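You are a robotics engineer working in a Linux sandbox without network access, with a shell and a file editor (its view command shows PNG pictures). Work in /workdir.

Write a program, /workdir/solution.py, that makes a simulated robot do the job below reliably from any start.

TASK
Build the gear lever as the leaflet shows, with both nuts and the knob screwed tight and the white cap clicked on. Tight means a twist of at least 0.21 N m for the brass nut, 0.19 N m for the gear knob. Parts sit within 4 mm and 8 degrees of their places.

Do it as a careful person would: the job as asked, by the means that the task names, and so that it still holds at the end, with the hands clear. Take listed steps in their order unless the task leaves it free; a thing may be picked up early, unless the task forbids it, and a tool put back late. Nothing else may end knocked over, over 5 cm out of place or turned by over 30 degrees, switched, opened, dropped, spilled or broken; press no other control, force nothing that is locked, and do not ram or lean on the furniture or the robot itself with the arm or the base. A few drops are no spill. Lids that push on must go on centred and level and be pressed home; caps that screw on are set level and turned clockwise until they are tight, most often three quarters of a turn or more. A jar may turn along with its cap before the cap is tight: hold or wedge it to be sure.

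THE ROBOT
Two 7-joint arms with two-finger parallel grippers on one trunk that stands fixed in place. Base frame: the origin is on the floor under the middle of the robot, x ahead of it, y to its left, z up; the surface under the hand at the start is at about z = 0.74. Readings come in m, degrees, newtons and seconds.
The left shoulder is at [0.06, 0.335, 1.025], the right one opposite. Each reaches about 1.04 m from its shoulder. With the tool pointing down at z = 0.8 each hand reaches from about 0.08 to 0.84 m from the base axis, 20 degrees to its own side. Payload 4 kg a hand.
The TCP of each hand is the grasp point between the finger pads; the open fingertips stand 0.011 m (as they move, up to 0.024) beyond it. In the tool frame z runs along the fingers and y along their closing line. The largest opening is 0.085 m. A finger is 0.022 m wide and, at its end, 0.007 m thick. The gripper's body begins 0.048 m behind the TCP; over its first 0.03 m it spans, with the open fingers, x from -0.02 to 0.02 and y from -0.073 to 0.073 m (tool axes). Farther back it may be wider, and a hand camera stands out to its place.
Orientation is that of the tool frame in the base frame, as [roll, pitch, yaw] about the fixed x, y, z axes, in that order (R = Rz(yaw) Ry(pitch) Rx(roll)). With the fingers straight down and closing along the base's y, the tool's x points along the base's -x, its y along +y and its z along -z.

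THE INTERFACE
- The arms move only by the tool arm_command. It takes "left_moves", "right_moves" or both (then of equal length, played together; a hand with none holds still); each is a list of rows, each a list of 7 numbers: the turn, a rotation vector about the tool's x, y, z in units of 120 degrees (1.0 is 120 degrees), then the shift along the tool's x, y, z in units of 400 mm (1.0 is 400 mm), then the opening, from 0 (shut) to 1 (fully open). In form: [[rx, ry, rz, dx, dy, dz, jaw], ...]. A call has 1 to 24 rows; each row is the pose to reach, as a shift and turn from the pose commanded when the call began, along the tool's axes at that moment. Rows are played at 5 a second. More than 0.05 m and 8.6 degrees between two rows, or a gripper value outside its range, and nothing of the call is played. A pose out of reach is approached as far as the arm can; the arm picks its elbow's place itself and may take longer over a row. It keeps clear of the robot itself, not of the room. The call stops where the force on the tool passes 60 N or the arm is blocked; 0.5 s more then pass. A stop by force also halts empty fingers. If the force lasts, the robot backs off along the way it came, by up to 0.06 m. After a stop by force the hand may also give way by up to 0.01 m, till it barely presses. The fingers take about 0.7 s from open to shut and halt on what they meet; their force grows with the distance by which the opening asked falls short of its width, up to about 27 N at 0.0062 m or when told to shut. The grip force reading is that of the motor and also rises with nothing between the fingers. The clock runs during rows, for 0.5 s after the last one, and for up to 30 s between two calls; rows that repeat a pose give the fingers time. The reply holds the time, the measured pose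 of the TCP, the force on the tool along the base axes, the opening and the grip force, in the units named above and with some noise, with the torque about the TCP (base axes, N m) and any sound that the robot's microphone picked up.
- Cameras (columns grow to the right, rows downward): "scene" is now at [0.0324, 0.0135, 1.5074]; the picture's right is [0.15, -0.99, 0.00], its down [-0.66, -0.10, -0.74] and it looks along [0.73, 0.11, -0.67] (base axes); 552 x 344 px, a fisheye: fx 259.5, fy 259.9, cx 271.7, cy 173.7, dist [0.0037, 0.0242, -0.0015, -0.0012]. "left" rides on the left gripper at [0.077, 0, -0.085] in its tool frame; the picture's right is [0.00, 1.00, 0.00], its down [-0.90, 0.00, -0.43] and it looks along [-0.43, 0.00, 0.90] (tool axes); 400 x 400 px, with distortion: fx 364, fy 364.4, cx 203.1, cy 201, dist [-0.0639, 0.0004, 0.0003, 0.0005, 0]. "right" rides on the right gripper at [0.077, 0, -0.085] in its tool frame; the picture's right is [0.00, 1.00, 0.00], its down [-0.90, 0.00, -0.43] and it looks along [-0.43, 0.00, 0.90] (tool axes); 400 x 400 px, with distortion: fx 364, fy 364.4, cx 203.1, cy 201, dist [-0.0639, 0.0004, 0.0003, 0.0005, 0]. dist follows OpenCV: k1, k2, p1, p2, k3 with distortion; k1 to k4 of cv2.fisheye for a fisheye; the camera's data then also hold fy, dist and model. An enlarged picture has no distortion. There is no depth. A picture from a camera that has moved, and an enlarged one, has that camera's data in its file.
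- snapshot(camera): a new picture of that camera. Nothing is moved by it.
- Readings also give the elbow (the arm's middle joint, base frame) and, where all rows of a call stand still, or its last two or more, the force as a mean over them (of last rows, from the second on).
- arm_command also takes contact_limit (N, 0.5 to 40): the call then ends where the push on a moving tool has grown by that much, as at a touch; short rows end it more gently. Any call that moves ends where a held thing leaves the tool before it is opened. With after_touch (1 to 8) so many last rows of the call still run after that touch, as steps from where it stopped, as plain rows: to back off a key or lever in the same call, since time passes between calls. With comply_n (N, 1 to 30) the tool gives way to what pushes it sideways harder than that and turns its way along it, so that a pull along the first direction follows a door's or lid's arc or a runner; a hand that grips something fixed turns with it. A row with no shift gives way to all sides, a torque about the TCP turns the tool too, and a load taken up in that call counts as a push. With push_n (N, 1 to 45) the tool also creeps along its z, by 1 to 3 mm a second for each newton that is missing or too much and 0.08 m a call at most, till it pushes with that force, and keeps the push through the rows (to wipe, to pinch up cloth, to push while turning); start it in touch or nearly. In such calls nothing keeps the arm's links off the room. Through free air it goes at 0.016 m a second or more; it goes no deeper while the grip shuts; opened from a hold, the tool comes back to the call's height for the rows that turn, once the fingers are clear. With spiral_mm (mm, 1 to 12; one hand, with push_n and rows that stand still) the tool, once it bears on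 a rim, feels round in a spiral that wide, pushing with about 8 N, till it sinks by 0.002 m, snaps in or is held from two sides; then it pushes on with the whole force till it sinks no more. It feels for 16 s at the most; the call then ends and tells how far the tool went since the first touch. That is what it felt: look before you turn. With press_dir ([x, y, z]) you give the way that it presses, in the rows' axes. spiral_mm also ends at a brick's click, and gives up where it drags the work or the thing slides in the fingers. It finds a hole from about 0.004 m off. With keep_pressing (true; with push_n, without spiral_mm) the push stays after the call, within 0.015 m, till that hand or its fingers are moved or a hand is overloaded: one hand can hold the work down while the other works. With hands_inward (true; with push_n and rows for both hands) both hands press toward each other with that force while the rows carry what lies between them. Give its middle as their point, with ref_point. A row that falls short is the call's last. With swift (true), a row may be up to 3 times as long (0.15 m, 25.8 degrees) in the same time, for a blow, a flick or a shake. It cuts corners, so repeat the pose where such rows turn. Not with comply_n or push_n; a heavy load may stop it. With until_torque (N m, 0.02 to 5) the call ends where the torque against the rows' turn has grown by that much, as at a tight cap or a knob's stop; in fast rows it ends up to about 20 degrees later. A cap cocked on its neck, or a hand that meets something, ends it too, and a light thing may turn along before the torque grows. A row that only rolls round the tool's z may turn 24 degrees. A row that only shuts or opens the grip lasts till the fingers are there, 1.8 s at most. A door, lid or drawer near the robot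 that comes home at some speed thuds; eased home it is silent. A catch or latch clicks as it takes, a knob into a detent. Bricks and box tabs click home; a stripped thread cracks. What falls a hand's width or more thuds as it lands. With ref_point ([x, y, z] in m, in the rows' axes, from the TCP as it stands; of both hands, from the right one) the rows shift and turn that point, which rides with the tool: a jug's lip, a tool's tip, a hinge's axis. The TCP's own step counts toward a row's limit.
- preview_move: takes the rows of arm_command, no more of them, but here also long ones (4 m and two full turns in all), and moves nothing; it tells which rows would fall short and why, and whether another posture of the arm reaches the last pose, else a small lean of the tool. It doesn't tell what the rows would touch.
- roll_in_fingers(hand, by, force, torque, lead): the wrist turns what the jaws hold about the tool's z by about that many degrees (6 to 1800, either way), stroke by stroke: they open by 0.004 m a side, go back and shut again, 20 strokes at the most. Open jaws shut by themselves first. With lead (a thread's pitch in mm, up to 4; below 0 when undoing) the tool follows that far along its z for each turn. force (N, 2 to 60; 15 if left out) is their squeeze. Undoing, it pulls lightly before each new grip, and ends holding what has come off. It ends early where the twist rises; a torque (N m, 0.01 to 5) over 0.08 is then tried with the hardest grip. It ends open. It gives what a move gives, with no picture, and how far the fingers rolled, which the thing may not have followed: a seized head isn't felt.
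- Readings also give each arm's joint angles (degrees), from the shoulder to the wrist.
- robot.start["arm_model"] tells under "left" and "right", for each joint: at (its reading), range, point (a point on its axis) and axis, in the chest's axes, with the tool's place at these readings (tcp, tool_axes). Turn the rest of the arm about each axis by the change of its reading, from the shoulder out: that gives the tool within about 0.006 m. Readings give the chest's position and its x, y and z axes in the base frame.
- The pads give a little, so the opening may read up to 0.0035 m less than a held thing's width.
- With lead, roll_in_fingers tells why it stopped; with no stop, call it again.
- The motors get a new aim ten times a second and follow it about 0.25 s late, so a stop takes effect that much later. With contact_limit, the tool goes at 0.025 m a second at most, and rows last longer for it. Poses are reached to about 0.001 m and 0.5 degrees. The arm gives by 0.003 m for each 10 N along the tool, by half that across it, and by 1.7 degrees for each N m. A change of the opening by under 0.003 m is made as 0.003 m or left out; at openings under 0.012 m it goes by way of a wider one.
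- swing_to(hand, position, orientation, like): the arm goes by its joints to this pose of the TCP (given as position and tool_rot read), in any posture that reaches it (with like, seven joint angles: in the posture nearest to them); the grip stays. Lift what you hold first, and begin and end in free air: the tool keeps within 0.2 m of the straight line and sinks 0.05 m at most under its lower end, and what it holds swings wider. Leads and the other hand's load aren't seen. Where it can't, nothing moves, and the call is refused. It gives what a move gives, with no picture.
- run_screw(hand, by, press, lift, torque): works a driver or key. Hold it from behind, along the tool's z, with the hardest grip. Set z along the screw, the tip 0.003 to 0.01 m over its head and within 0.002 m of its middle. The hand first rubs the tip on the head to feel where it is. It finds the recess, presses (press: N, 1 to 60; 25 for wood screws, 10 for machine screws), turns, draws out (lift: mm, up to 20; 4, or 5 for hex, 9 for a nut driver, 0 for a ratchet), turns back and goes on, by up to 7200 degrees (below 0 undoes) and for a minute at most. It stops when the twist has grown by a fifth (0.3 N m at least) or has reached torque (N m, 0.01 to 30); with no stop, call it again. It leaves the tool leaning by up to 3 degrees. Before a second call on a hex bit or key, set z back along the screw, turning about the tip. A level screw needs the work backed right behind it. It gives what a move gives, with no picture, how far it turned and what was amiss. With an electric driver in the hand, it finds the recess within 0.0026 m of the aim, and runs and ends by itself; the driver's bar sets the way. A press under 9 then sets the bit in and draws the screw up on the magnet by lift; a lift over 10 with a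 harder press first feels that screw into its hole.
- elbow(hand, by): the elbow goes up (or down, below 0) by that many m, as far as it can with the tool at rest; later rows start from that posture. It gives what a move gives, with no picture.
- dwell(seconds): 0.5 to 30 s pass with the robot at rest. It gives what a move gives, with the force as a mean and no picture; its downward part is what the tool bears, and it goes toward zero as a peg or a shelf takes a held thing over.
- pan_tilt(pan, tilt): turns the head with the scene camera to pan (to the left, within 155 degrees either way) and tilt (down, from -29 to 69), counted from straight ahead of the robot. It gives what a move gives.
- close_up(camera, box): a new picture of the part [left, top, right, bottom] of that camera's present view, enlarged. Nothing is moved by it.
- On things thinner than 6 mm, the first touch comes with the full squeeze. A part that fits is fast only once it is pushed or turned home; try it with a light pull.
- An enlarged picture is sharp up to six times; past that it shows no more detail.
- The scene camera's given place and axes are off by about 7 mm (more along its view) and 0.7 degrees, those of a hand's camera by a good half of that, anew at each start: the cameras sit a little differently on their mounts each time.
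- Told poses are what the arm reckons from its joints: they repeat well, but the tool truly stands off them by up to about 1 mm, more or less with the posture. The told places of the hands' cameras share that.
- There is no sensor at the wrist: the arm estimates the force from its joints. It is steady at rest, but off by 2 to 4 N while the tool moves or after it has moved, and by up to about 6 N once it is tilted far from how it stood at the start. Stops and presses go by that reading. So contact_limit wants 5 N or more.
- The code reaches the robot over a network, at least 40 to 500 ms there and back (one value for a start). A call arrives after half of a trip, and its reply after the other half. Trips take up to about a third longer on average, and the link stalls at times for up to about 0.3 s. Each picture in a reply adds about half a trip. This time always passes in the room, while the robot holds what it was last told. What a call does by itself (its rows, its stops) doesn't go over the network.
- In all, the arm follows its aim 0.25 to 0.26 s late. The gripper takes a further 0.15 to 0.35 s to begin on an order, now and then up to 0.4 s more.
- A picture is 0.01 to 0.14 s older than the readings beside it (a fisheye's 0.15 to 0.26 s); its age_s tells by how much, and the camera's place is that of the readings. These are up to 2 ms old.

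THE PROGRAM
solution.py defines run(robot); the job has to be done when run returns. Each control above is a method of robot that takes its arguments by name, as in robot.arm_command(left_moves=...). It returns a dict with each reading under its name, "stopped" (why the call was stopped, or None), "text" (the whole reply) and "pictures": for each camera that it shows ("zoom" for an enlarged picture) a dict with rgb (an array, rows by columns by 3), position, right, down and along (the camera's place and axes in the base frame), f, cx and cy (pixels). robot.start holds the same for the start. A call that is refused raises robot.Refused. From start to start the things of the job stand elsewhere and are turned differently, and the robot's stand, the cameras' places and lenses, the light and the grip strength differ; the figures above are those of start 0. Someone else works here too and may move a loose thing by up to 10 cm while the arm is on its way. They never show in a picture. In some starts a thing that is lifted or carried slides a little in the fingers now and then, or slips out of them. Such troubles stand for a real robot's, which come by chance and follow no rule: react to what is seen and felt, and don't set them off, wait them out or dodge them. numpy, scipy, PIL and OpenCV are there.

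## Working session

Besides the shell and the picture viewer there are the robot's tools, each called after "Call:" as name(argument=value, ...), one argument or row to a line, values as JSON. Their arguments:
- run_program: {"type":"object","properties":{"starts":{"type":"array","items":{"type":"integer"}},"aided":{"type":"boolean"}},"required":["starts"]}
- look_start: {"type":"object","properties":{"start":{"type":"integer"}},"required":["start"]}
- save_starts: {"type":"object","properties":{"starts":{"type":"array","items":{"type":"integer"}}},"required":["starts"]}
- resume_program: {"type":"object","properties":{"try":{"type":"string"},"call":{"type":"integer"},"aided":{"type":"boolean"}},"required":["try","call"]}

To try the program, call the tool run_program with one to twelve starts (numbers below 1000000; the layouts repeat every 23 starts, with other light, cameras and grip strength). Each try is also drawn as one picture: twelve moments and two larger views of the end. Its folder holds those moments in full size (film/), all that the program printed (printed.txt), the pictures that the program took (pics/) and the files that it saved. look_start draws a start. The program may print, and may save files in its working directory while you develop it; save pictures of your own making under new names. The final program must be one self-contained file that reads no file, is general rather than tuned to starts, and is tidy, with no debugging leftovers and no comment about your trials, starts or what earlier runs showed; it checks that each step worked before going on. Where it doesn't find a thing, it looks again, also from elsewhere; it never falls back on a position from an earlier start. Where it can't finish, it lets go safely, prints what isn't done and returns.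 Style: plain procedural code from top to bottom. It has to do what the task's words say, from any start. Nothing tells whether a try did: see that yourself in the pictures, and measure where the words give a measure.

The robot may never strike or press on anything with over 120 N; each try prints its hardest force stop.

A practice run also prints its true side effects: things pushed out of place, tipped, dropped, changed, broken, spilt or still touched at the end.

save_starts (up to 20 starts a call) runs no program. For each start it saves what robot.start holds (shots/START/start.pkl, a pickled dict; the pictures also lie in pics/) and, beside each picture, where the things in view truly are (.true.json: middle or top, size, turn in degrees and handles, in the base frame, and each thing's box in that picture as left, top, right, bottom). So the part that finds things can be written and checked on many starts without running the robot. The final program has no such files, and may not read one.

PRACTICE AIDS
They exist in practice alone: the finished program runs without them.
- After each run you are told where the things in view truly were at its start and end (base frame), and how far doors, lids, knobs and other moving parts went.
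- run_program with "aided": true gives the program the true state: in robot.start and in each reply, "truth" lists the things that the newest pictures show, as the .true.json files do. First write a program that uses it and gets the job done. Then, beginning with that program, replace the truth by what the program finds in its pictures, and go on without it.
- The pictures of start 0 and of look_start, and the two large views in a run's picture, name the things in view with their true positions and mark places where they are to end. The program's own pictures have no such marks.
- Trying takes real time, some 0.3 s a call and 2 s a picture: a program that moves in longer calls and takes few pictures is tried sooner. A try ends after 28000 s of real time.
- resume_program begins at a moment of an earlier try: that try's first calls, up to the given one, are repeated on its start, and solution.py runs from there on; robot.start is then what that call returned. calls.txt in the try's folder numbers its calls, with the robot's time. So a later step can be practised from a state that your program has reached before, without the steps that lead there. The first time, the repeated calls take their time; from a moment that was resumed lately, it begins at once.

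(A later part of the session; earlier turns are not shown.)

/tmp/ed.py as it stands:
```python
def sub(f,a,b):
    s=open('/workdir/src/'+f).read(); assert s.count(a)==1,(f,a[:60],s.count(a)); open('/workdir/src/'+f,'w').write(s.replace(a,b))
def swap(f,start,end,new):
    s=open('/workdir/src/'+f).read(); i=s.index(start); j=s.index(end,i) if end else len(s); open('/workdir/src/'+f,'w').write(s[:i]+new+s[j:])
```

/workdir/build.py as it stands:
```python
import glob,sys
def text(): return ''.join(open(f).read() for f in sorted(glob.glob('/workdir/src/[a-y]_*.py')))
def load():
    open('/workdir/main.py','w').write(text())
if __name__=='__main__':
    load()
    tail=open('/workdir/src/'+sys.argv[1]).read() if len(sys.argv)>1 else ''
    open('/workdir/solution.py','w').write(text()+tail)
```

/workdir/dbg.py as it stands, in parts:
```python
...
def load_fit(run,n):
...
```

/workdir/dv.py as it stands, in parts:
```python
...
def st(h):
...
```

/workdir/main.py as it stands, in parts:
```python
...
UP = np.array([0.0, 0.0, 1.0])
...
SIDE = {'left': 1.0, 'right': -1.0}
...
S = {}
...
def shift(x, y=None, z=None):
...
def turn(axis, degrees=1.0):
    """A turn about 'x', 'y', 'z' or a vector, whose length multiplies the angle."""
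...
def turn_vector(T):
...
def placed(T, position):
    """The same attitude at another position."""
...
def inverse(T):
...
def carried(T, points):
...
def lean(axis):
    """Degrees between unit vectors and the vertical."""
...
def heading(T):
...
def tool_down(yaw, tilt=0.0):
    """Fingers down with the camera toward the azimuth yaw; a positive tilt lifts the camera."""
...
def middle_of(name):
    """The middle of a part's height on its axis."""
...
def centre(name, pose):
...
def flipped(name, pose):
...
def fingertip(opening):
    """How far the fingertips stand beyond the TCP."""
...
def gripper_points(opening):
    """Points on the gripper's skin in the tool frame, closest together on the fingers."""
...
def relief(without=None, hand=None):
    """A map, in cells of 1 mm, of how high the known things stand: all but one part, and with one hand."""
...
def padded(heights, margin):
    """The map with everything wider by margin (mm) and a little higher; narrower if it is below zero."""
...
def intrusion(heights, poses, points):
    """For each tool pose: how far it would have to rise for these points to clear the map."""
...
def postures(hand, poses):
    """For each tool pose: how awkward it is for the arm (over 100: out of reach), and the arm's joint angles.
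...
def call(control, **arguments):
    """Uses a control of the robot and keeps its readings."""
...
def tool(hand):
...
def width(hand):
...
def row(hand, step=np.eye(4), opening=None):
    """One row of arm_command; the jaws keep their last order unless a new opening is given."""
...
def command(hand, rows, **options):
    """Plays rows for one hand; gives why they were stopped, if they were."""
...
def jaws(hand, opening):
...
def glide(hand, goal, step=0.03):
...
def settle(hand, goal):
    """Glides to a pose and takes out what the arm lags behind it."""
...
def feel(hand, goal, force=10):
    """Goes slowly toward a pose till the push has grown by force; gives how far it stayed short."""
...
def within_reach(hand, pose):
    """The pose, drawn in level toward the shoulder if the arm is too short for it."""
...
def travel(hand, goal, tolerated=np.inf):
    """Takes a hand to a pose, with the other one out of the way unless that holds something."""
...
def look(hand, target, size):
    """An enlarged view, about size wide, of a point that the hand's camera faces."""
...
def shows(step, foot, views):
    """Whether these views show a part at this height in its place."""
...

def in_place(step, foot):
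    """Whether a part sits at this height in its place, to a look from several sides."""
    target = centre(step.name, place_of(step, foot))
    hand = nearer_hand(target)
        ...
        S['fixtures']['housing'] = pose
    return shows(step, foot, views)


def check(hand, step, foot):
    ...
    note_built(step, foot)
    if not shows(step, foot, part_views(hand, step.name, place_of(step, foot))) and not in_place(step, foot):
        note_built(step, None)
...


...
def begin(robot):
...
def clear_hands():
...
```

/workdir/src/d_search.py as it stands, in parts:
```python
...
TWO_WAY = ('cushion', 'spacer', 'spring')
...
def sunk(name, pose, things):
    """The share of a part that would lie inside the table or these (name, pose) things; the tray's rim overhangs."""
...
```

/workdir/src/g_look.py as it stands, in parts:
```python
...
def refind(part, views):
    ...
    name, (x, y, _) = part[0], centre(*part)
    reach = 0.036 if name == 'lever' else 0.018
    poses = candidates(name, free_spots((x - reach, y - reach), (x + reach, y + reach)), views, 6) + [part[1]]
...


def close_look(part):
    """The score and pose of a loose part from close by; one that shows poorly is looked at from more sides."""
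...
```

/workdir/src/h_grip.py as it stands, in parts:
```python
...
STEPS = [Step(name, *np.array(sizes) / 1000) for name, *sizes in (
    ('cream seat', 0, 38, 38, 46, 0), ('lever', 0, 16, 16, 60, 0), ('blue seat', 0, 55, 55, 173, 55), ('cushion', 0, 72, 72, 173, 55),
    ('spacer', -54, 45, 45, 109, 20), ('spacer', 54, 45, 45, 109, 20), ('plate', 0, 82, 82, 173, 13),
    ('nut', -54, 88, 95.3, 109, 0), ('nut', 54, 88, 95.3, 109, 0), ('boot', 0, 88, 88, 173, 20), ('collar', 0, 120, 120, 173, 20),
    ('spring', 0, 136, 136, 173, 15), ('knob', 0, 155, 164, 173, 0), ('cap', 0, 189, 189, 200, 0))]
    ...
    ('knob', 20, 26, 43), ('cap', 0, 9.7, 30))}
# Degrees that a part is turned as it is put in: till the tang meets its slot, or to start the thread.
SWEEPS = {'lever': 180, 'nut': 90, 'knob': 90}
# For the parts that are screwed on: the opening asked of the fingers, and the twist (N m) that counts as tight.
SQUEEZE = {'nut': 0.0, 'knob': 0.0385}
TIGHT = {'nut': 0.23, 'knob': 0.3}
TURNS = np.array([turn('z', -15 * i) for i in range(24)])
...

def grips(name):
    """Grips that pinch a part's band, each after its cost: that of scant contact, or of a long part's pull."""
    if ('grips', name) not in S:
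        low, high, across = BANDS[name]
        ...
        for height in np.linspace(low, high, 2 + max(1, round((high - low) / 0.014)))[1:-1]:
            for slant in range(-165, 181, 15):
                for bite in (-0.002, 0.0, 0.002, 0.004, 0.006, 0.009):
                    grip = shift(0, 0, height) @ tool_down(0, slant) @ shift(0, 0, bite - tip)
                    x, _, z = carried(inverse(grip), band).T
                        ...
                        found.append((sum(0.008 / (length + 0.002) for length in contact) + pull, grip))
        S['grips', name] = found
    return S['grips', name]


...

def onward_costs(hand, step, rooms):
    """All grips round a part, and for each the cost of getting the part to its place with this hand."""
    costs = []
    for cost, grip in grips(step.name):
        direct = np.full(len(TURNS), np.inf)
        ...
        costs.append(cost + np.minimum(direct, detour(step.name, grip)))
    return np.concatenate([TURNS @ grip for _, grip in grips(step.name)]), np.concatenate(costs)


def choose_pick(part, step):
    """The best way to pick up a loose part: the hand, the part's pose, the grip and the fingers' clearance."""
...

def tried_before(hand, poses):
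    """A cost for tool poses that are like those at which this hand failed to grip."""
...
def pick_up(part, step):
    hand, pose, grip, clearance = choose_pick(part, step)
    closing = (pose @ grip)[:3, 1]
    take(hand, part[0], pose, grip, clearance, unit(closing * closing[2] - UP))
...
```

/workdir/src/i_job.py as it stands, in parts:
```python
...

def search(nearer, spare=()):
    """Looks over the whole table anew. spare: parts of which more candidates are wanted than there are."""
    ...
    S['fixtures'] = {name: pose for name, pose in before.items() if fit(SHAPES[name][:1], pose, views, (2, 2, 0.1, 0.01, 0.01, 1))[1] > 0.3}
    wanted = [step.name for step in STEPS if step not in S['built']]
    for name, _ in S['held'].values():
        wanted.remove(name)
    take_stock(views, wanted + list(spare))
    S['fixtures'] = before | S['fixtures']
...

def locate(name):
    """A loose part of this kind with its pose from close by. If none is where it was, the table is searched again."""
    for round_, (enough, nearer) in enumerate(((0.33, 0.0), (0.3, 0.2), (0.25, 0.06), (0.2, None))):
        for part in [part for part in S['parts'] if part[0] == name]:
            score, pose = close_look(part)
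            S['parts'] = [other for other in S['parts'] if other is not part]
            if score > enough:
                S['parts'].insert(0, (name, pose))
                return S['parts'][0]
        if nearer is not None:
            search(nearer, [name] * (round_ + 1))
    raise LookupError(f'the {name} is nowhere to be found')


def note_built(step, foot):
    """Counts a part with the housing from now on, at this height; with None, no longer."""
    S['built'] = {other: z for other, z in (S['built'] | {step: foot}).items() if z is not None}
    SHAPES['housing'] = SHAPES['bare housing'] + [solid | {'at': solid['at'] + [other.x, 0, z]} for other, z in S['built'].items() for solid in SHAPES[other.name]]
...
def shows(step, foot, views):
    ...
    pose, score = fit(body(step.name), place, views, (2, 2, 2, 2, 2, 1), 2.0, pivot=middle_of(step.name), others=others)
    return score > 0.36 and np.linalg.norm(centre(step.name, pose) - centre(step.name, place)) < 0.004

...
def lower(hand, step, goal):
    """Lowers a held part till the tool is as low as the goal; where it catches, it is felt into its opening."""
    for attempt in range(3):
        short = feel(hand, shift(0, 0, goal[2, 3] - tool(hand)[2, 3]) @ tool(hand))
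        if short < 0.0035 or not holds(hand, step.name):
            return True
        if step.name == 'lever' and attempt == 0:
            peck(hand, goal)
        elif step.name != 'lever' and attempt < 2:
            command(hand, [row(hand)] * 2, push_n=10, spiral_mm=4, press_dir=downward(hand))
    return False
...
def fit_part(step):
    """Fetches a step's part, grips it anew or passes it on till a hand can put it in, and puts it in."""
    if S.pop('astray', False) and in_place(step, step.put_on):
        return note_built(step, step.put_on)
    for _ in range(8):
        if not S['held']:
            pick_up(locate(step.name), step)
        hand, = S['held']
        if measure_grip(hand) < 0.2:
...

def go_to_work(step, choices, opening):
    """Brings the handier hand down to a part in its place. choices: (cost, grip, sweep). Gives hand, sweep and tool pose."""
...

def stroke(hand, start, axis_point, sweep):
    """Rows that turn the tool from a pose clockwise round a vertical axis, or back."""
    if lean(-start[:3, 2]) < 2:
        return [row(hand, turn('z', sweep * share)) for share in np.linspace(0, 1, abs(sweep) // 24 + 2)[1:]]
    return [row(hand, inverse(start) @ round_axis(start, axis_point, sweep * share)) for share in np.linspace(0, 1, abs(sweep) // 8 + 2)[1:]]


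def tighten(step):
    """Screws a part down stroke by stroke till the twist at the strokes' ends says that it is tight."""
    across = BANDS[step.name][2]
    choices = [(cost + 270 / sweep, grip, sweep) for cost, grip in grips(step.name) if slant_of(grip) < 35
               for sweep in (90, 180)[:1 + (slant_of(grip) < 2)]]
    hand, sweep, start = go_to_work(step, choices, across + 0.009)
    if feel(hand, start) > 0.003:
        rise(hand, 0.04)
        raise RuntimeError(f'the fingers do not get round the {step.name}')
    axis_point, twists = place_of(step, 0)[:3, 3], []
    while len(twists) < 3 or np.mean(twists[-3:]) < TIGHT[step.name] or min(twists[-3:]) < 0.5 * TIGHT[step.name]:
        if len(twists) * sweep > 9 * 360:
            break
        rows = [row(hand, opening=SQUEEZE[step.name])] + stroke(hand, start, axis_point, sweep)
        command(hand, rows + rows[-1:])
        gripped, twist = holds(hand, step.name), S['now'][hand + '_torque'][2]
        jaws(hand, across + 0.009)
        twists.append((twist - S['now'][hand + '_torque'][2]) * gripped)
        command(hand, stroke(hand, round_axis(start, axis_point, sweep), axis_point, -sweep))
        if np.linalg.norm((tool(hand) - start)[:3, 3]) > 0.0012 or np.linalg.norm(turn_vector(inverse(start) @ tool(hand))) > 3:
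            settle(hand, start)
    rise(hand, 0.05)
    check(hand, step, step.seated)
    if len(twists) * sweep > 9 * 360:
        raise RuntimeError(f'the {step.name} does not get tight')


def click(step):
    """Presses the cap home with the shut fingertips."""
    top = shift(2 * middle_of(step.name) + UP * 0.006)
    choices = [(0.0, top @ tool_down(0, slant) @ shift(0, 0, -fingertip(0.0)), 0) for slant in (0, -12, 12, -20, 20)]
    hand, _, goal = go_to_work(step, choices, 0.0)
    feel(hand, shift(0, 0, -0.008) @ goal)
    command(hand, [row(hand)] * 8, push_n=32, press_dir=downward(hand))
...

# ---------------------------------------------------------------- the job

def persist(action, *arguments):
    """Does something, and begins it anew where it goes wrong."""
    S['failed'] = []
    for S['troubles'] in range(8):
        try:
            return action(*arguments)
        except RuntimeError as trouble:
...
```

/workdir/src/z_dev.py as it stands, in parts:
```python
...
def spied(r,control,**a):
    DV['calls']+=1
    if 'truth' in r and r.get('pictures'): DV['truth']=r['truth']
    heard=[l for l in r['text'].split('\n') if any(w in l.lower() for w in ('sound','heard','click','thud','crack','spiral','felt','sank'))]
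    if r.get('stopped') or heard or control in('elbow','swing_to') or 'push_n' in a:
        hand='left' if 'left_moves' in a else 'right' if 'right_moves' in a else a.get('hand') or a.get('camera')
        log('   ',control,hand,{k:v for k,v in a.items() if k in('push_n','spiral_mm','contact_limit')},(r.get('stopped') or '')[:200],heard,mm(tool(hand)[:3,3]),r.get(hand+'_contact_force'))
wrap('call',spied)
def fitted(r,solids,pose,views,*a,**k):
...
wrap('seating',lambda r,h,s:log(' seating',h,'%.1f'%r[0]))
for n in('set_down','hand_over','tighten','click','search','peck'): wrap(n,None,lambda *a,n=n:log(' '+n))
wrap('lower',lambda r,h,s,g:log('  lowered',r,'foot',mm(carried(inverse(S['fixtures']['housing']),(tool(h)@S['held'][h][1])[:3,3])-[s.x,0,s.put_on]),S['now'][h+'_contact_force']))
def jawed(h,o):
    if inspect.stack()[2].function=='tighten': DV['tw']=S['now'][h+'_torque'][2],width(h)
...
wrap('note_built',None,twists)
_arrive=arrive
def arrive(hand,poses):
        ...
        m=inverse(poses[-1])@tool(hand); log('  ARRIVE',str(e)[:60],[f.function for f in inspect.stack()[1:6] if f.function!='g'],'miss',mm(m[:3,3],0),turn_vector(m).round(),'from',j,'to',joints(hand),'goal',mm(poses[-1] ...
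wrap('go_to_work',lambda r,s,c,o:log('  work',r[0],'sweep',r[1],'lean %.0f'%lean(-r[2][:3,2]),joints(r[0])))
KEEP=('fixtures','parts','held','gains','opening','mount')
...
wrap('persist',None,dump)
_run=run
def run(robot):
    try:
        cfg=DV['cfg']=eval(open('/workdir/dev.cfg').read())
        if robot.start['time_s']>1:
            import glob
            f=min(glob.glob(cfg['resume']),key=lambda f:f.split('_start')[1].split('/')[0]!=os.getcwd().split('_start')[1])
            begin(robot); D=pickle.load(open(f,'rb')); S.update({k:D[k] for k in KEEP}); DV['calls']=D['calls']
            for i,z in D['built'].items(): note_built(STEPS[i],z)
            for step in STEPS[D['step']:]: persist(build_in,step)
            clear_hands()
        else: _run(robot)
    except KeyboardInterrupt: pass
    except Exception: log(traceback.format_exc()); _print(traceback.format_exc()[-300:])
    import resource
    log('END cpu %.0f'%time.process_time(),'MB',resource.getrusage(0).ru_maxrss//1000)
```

```bash
cd /workdir; rm -rf bak/c6; cp -r src bak/c6; cat > /tmp/e1.py <<'EOF'
exec(open('/tmp/ed.py').read())
sub('g_look.py',"reach = 0.036 if name == 'lever' else 0.018","reach = 0.048 if name == 'lever' else 0.018")
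# ---- grips
sub('h_grip.py',"SWEEPS = {'lever': 180, 'nut': 90, 'knob': 90}","SWEEPS = {'lever': 180, 'nut': 30, 'knob': 45}")
sub('h_grip.py',"TIGHT = {'nut': 0.23, 'knob': 0.3}","TIGHT = {'nut': 0.28, 'knob': 0.3}")
sub('h_grip.py','''def grips(name):
    """Grips that pinch a part's band, each after its cost: that of scant contact, or of a long part's pull."""
    if ('grips', name) not in S:''','''def grips(name, aside=0.0):
    """Grips that pinch a part's band this far off the pads' middle, each after its cost: that of scant contact, or of a long part's pull."""
    if ('grips', name, aside) not in S:''')
sub('h_grip.py',"for slant in range(-165, 181, 15):","for slant in (-7.5, 7.5, *range(-165, 181, 15)):")
sub('h_grip.py',"tool_down(0, slant) @ shift(0, 0, bite - tip)","tool_down(0, slant) @ shift(aside, 0, bite - tip)")
sub('h_grip.py','''        S['grips', name] = found
    return S['grips', name]''','''        S['grips', name, aside] = found
    return S['grips', name, aside]''')
sub('h_grip.py','''def onward_costs(hand, step, rooms):
    """All grips round a part, and for each the cost of getting the part to its place with this hand."""
    costs = []
    for cost, grip in grips(step.name):''','''def onward_costs(hand, step, rooms, aside=0.0):
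    """All grips round a part, and for each the cost of getting the part to its place with this hand."""
    costs = []
    for cost, grip in grips(step.name, aside):''')
sub('h_grip.py',"for _, grip in grips(step.name)]), np.concatenate(costs)","for _, grip in grips(step.name, aside)]), np.concatenate(costs)")
swap('h_grip.py','def choose_pick(','def tried_before(','''def choose_pick(part, step, aside):
    """The best way to pick up a loose part: its cost, the hand, the part's pose, the grip and the fingers' clearance."""
    name, pose = part
    others, heights = relief(part), relief()
    rooms = padded(others, 3), padded(others, 8)
    offers = {hand: onward_costs(hand, step, rooms, aside) for hand in SIDE}
    every_grip = offers['left'][0]
    best = 100.0, None, None, None, None
    for pose in (pose, flipped(name, pose))[:1 + (name in TWO_WAY)]:
        poses = pose @ every_grip
        tilt = lean(-poses[:, :3, 2])
        usable = np.flatnonzero((tilt < 80) & (np.abs(poses[:, 2, 1]) < 0.55))
        poses = poses[usable]
        costs = np.array([offers[hand][1][usable] + np.maximum(*(postures(hand, shift(0, 0, z) @ poses)[0] for z in (0, 0.06)))
                          for hand in SIDE]) + (tilt[usable] / 35) ** 2 + 6 * np.abs(poses[:, 2, 1]) + 800 * abs(aside)
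        costs += [tried_before(hand, poses) for hand in SIDE]
        for clearance, margin, penalty in ((0.009, 5, 0), (0.007, 3, 1), (0.005, 2, 3), (0.004, 1, 6), (0.003, 0, 14), (0.003, -2, 30), (0.002, -4, 50)):
            room, order = padded(heights, margin), np.argsort(costs.min(0))
            for batch in np.array_split(order, len(order) // 100 + 1):
                batch = batch[costs[:, batch].min(0) + penalty < best[0]]
                clear = batch[intrusion(room, poses[batch], open_points(name, clearance)) < 0] if len(batch) else batch
                if len(clear):
                    i = clear[0]
                    best = costs[:, i].min() + penalty, list(SIDE)[costs[:, i].argmin()], pose, every_grip[usable[i]], clearance
    return best


''')
sub('h_grip.py','''    hand, pose, grip, clearance = choose_pick(part, step)
    closing''','''    """Picks up a loose part, off the pads' middle if it is hemmed in. If there is no room at all, its neighbours are in doubt."""
    offers = [choose_pick(part, step, 0.0)]
    if offers[0][0] > 25 and part[0] != 'lever':
        offers += [choose_pick(part, step, aside) for aside in (-0.006, 0.006)]
    _, hand, pose, grip, clearance = min(offers, key=lambda offer: offer[0])
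    if hand is None:
        S['parts'] = [other for other in S['parts'] if other is part or np.linalg.norm(centre(*other) - centre(*part)) > 0.06]
        raise RuntimeError(f'there is no room to grip the {part[0]}')
    closing''')
# ---- locate
swap('i_job.py','def locate(','def note_built(','''def locate(name):
    """A loose part of this kind with its pose from close by. If none is where it was, the table is searched again."""
    for searched in (False, True):
        for part in [part for part in S['parts'] if part[0] == name]:
            score, pose = close_look(part)
            S['parts'] = [other for other in S['parts'] if other is not part]
            if score > max(0.2, 0.33 - 0.025 * S['troubles']):
                twins = [other for other in S['parts'] if other[0] == name and sunk(*other, [(name, pose)]) < 0.05]
                S['parts'] = [(name, pose)] + twins[:still_loose().count(name) - 1] + [
                    other for other in S['parts'] if other[0] != name and sunk(*other, [(name, pose)]) < 0.15]
                return S['parts'][0]
        if not searched:
            search((0.0, 0.2, 0.06)[S['troubles'] % 3], [name] * (1 + S['troubles'] // 2))
    raise RuntimeError(f'the {name} is not to be found')


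''')
sub('i_job.py','''    wanted = [step.name for step in STEPS if step not in S['built']]
    for name, _ in S['held'].values():
        wanted.remove(name)
    take_stock(views, wanted + list(spare))''','''    take_stock(views, still_loose() + list(spare))''')
sub('i_job.py','''def search(nearer''','''def still_loose():
    names = [step.name for step in STEPS if step not in S['built']]
    for name, _ in S['held'].values():
        names.remove(name)
    return names


def search(nearer''')
sub('i_job.py',"return score > 0.36 and np.linalg","return score > max(0.3, 0.39 - 0.015 * S['troubles']) and np.linalg")
sub('i_job.py',"elif step.name != 'lever' and attempt < 2:","elif step.name != 'lever' and attempt == 0:")
sub('i_job.py','''    for attempt in range(3):
        short = feel(hand, shift(0, 0, goal[2, 3] - tool(hand)[2, 3]) @ tool(hand))
        if short < 0.0035 or not holds(hand, step.name):
            return True
        if step.name == 'lever' and attempt == 0:
            peck(hand, goal)
        elif step.name != 'lever' and attempt == 0:
''','''    for first in (True, False):
        short = feel(hand, shift(0, 0, goal[2, 3] - tool(hand)[2, 3]) @ tool(hand))
        if short < 0.0035 or not holds(hand, step.name):
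            return True
        if first and step.name == 'lever':
            peck(hand, goal)
        elif first:
''')
sub('i_job.py','''    if S.pop('astray', False) and in_place(step, step.put_on):
        return note_built(step, step.put_on)
    for _ in range(8):
        if not S['held']:
            pick_up(locate(step.name), step)
''','''    if S['astray'] and not S['held']:
        if step.slide and S['troubles'] % 2:
            push_down(step)
        if in_place(step, step.put_on):
            return note_built(step, step.put_on)
    for _ in range(8):
        if not S['held']:
            part = locate(step.name)
            S['astray'] = False
            pick_up(part, step)
''')
swap('i_job.py','def go_to_work(','def stroke(','''def go_to_work(step, choices, opening, foot):
    """Brings the handier hand over a part's place, clear of the part with its foot this high.

    choices: (cost, grip, sweep). Gives the hand, the sweep, and the tool's pose for the part seated."""
    heights = relief()
    rooms = padded(heights, 3), padded(heights, 8)
    offers = [(cost + turn_cost, hand, spin @ grip, sweep) for cost, grip, sweep in choices for hand in SIDE
              for spin, turn_cost in zip(TURNS, turn_costs(hand, step, step.seated, grip, sweep, rooms))]
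    cost, hand, grip, sweep = min(offers, key=lambda offer: offer[0])
    if cost > 100:
        raise RuntimeError(f'no hand reaches the {step.name}')
    S['opening'][hand] = opening
    height = foot + 2 * middle_of(step.name)[2] + 0.012 - carried(grip, UP * fingertip(opening))[2]
    travel(hand, within_reach(hand, shift(0, 0, 0.015) @ place_of(step, height) @ grip))
    find_housing(hand)
    settle(hand, place_of(step, height) @ grip)
    return hand, sweep, place_of(step, step.seated) @ grip


def fingertips_on(step, opening):
    """Choices for go_to_work that set the fingertips on a part's top."""
    top = shift(2 * middle_of(step.name))
    return [(0.0, top @ tool_down(0, slant) @ shift(0, 0, -fingertip(opening) - 0.011 * np.tan(np.radians(abs(slant)))), 0) for slant in (0, -12, 12, -20, 20)]


def push_down(step):
    """Runs the fingertips down both sides of a part's guide, and works the part down if it is caught on the way."""
    opening = {'plate': 0.02, 'spacer': 0.012}.get(step.name, 0.015)
    hand, _, goal = go_to_work(step, fingertips_on(step, opening), opening, step.clear - 0.005)
    start = tool(hand)
    goal = shift(0, 0, max(0.002, intrusion(padded(relief(), 1), [goal], gripper_points(opening))[0])) @ goal
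    if feel(hand, goal, 8) > 0.002:
        command(hand, [row(hand)] * 2, push_n=8, spiral_mm=2, press_dir=downward(hand))
        feel(hand, placed(goal, np.r_[tool(hand)[:2, 3], min(goal[2, 3], tool(hand)[2, 3])]), 8)
    glide(hand, start, 0.02)
    jaws(hand, 0.06)


''')
swap('i_job.py','def stroke(','# ---------------------------------------------------------------- the job','''def stroke(hand, start, axis_point, sweep):
    """Rows that turn the tool from a pose clockwise round a vertical axis, or back."""
    upright = lean(-start[:3, 2]) < 2
    turns = np.linspace(0, sweep, int(abs(sweep)) // (24 if upright else 8) + 2)[1:]
    return [row(hand, turn('z', degrees) if upright else inverse(start) @ round_axis(start, axis_point, degrees)) for degrees in turns]


def wring(hand, name, start, axis_point, sweep, torque):
    """One stroke on a screwed part: grips, turns, opens and turns back. Gives whether the twist reached the torque."""
    stopped = command(hand, [row(hand, opening=SQUEEZE[name])] + stroke(hand, start, axis_point, sweep), until_torque=torque)
    tight = bool(stopped) and holds(hand, name)
    jaws(hand, BANDS[name][2] + 0.009)
    gone = (45 - heading(tool(hand) @ inverse(start))) % 360 - 45
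    command(hand, stroke(hand, tool(hand), axis_point, -gone))
    if np.linalg.norm((tool(hand) - start)[:3, 3]) > 0.0012 or np.linalg.norm(turn_vector(inverse(start) @ tool(hand))) > 4:
        settle(hand, start)
    return tight


def tighten(step):
    """Screws a part down stroke by stroke till the twist says, twice running, that it is tight."""
    choices = [(cost + 270 / sweep, grip, sweep) for cost, grip in grips(step.name) if slant_of(grip) < 35
               for sweep in (45, 60, 90, 120, 180)[:5 if slant_of(grip) < 2 else 3]]
    hand, sweep, start = go_to_work(step, choices, BANDS[step.name][2] + 0.009, step.put_on)
    if feel(hand, start) > 0.003:
        rise(hand, 0.04)
        raise RuntimeError(f'the fingers do not get round the {step.name}')
    stops = 0
    for _ in range(8 * 360 // sweep):
        stops = stops + 1 if wring(hand, step.name, start, place_of(step, 0)[:3, 3], sweep, TIGHT[step.name]) else 0
        if stops == 2:
            break
    rise(hand, 0.05)
    check(hand, step, step.seated)
    if stops < 2:
        raise RuntimeError(f'the {step.name} does not get tight')


def click(step):
    """Presses the cap home with the shut fingertips till it is heard to snap, or bears the hardest push."""
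    hand, _, goal = go_to_work(step, fingertips_on(step, 0.0), 0.0, step.put_on + 0.006)
    feel(hand, shift(0, 0, -0.003) @ goal)
    for force in (32, 42):
        if 'snap' in call('arm_command', **{hand + '_moves': [row(hand)] * 8}, push_n=force, press_dir=downward(hand))['text']:
            break
    rise(hand, 0.05)
    jaws(hand, 0.06)
    check(hand, step, step.seated)


''')
sub('i_job.py','''    S['failed'] = []
    for S['troubles'] in range(8):
        try:
            return''','''    S.update(failed=[], astray=False)
    for attempt in range(10):
        S['troubles'] = attempt
        try:
            return''')
EOF
python3 /tmp/e1.py; python3 build.py; cat > /tmp/nr.py <<'EOF'
import sys; sys.path.insert(0,'/workdir')
from dbg import *
def setup(run,k):
    n=[int(l.split('fit')[1].split()[0]) for l in open(f'runs/{run}/log.txt') if 'refind' in l][-1]
    D=load_fit(run,n); st=pickle.load(open(f'runs/{run}/state{k}.pkl','rb'))
    part=(D['name'],D['found'][0])
    S.update(held={},failed=[],troubles=0,opening={'left':.085,'right':.085},parts=[part]+[p for p in st['parts'] if np.linalg.norm(centre(*p)-centre(*part))>0.02])
    return part,STEPS[k]
if __name__=='__main__':
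  for run,k in (('023_start5',13),):
    part,step=setup(run,k); name,pose=part
    for aside in (0,-0.006,0.006):
        t=time.time(); r=choose_pick(part,step,aside)
        print(aside,'cost %.1f'%r[0],r[1],(slant_of(r[3]),lean(-(r[2]@r[3])[:3,2]),r[4]) if r[1] else '','%.1f s'%(time.time()-t))
EOF
python3 /tmp/nr.py
```

```text
0 cost 100.0 None  0.4 s
-0.006 cost 24.0 right (np.float64(45.00000000000001), np.float64(12.822234003440249), 0.007) 0.3 s
0.006 cost 23.0 right (np.float64(45.00000000000001), np.float64(12.822234003440249), 0.007) 0.3 s
```

```bash
cd /workdir; cat > /tmp/e2.py <<'EOF'
exec(open('/tmp/ed.py').read())
sub('i_job.py','''def in_place(step, foot):
    """Whether a part sits at this height in its place, to a look from several sides."""
    target = centre(step.name, place_of(step, foot))''','''def in_place(step, feet):
    """Whether a part sits at one of these heights in its place, to a look from several sides."""
    target = centre(step.name, place_of(step, feet[0]))''')
sub('i_job.py','''    return shows(step, foot, views)

''','''    return any(shows(step, foot, views) for foot in feet)

''')
sub('i_job.py',"and not in_place(step, foot):","and not in_place(step, [foot]):")
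sub('i_job.py',"if in_place(step, step.put_on):","if in_place(step, np.unique(np.linspace(step.seated, step.put_on, 3))):")
# dev tail
sub('z_dev.py',"DV['calls']+=1\n","DV['calls']+=1\n    if S['now']['time_s']>DV['cfg'].get('cap',2600): raise KeyboardInterrupt\n")
sub('z_dev.py',"('sound','heard','click','thud','crack','spiral','felt','sank'))]\n    if r.get('stopped') or heard","('sound','heard','click','thud','crack','spiral','felt','sank'))]\n    if 'until_torque' in a:\n        h='left' if 'left_moves' in a else 'right'; DV['last']=(r['stopped'],r[h+'_torque'][2],tool(h),width(h),r[h+'_contact_force'])\n        if not heard: return\n    if r.get('stopped') or heard")
swap('z_dev.py','def jawed(h,o)','_arrive=arrive','''def wrung(r,h,n,start,ax,sweep,tq):
    st,tz,T,w,f=DV['last']; gone=(45-heading(T@inverse(start)))%360-45
    DV.setdefault('tws',[]).append('%s%.0f/%.2f'%('*' if st else '',gone,tz-S['now'][h+'_torque'][2]))
    if st and DV.get('said')!=st[:25]: DV['said']=st[:25]; log('  stop:',st,'w',w,f)
    DV['stops']=DV.get('stops',0)+1 if r else 0
    DV['strokes']=DV.get('strokes',0)+1
    if DV['my'].get('exp') and not DV.get('inexp') and (DV['stops']==2 or DV['strokes']*sweep>7.4*360):
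        DV['inexp']=True; twists()
        def truth():
            look(h,ax+UP*0.095,0.075); t=true_of(n,ax+UP*0.095); return (t['yaw'],t['centre'][2]) if t else None
        log('  exp start',truth())
        for q in (0.15,0.22,0.28,0.34,0.4,0.47,0.55,0.7,0.28):
            wring(h,n,start,ax,sweep,q); log('  exp',q,DV.pop('tws'),truth())
        for q in (0.25,0.4):
            if lean(-start[:3,2])<2 and sweep>=90:
                settle(h,start@turn('z',sweep/2-15))
                rr=call('roll_in_fingers',hand=h,by=30,force=60,torque=q,lead=1.25); log('  exp roll',q,[l for l in rr['text'].split('\\n') if not l.startswith(('left_','right_','chest','head','time'))],truth())
                jaws(h,BANDS[n][2]+0.009); settle(h,start)
wrap('wring',wrung)
def twists(*a):
    if DV.get('tws'): log('  twists',' '.join(DV.pop('tws')))
wrap('note_built',None,twists)
wrap('tighten',None,lambda s:DV.update(stops=0,strokes=0,inexp=False))
''')
sub('z_dev.py',"lambda r,s,c,o:log('  work'","lambda r,s,c,o,f:log('  work'")
sub('z_dev.py',"'click','search','peck'","'click','search','peck','push_down'")
swap('z_dev.py','_run=run','    except KeyboardInterrupt','''_run=run
_persist=persist
def persist(action,*a):
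    if a and STEPS.index(a[0]) not in DV['my'].get('steps',range(14)): return
    return _persist(action,*a)
def run(robot):
    try:
        cfg=DV['cfg']=CFG; DV['my']=cfg.get(int(os.getcwd().split('_start')[1].split('/')[0]),{})
        if robot.start['time_s']>1:
            import glob
            f=min(glob.glob(cfg['resume']),key=lambda f:f.split('_start')[1].split('/')[0]!=os.getcwd().split('_start')[1])
            begin(robot); D=pickle.load(open(f,'rb')); S.update({k:D[k] for k in KEEP}); DV['calls']=D['calls']
            for i,z in D['built'].items(): note_built(STEPS[i],z)
            for step in STEPS[D['step']:]: persist(build_in,step)
            clear_hands()
        else: _run(robot)
''')
s=open('/workdir/build.py').read().replace("if len(sys.argv)>1 else ''","+'CFG='+open('/workdir/dev.cfg').read() if len(sys.argv)>1 else ''")
open('/workdir/build.py','w').write(s)
EOF
python3 /tmp/e2.py; cat > dev.cfg <<'EOF'
{'cap':1250, 3:{'steps':[7,8],'exp':1}, 4:{'steps':[7,8],'exp':1}, 2:{'steps':[0,1,7,8],'exp':1}, 8:{'steps':[4,5,7,8]},
 0:{'steps':[0,1,6,9,10,11,12,13]}, 10:{'steps':[0,1,12,13]}, 5:{'steps':[0,1,12,13]}, 11:{'steps':[0,1,4,5,6,9,10,11]}}
EOF
python3 build.py z_dev.py; tail -5 solution.py | cut -c1-200; python3 -c "
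import ast;ast.parse(open('solution.py').read())"; python3 -m pyflakes main.py 2>/dev/null | head; grep -n "who=='<genexpr>'" -A2 src/z_dev.py | cut -c1-200; ls runs | tail -3; head -c 1500 runs/023_start4/calls.txt | tail -c 700; grep -h "STEP" runs/023_start4/log.txt runs/023_start7/log.txt
```

```text
    except Exception: log(traceback.format_exc()); _print(traceback.format_exc()[-300:])
    import resource
    log('END cpu %.0f'%time.process_time(),'MB',resource.getrusage(0).ru_maxrss//1000)
CFG={'cap':1250, 3:{'steps':[7,8],'exp':1}, 4:{'steps':[7,8],'exp':1}, 2:{'steps':[0,1,7,8],'exp':1}, 8:{'steps':[4,5,7,8]},
 0:{'steps':[0,1,6,9,10,11,12,13]}, 10:{'steps':[0,1,12,13]}, 5:{'steps':[0,1,12,13]}, 11:{'steps':[0,1,4,5,6,9,10,11]}}
44:    if who=='<genexpr>': who=inspect.stack()[3].function
45-    if who not in('measure_grip','take','find_housing','aim','shows','in_place','sight_tang') or (solids[0] is SHAPES['lever'][1]): return
46-    if who=='measure_grip' and inspect.stack()[2].frame.f_locals.get('i',0)>1 and r[1]<inspect.stack()[2].frame.f_locals['score']+0.03: return
023_start5
023_start7
023_start8
arm_command
42 58.0 s close_up
43 58.2 s close_up
44 58.3 s close_up
45 58.4 s close_up
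46 60.4 s arm_command
47 60.5 s close_up
48 60.6 s close_up
49 60.7 s close_up
50 60.8 s close_up
51 62.6 s arm_command
52 62.7 s close_up
53 62.9 s close_up
54 63.0 s close_up
55 63.1 s close_up
56 65.1 s arm_command
57 65.2 s close_up
58 68.9 s arm_command
59 69.0 s close_up
60 73.5 s arm_command
61 75.7 s arm_command
62 77.0 s elbow
63 77.1 s close_up
64 82.6 s arm_command
65 85.8 s arm_command
66 85.9 s close_up
67 118.9 s arm_command
68 119.9 s swing_to
69 122.5 s arm_command
70 125.2 s arm_command
71 125.2 s close_up
72 127.6 s arm_command
73 127.7 s close_up
74 132.2 s arm_command
75 132.3 s close_  66   86 STEP 0 cream seat cpu 148
  98  164 STEP 1 lever cpu 154
 351  563 STEP 2 blue seat cpu 286
 382  613 STEP 3 cushion cpu 290
 419  671 STEP 4 spacer cpu 294
 488  804 STEP 5 spacer cpu 302
 591  962 STEP 6 plate cpu 377
 705 1157 STEP 7 nut cpu 444
 925 1559 STEP 8 nut cpu 451
1831 3153 STEP 9 boot cpu 470
1867 3236 STEP 10 collar cpu 479
1967 3370 STEP 11 spring cpu 508
1999 3416 STEP 12 knob cpu 512
2100 3633 STEP 13 cap cpu 518
  69  107 STEP 0 cream seat cpu 146
  98  193 STEP 1 lever cpu 152
 183  347 STEP 2 blue seat cpu 158
 214  404 STEP 3 cushion cpu 161
 247  467 STEP 4 spacer cpu 164
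 279  529 STEP 5 spacer cpu 168
 309  587 STEP 6 plate cpu 171
 345  658 STEP 7 nut cpu 177
 624 1188 STEP 8 nut cpu 184
1123 2136 STEP 9 boot cpu 196
```

```bash
cd /workdir; cat > dev.cfg <<'EOF'
{'cap':1350, 3:{'steps':[7,8],'exp':1}, 4:{'steps':[7,8],'exp':1}, 2:{'steps':[0,1,7,8],'exp':1}, 8:{'steps':[4,5,7,8]},
 0:{'steps':[0,1,4,5,6,9,10,11,12,13]}, 10:{'steps':[0,1,12,13],'exp':1}, 5:{'steps':[0,1,12,13]}, 11:{'steps':[0,1,4,5,6,9,10,11,12]}}
EOF
python3 build.py z_dev.py
```

```text
(no output)
```

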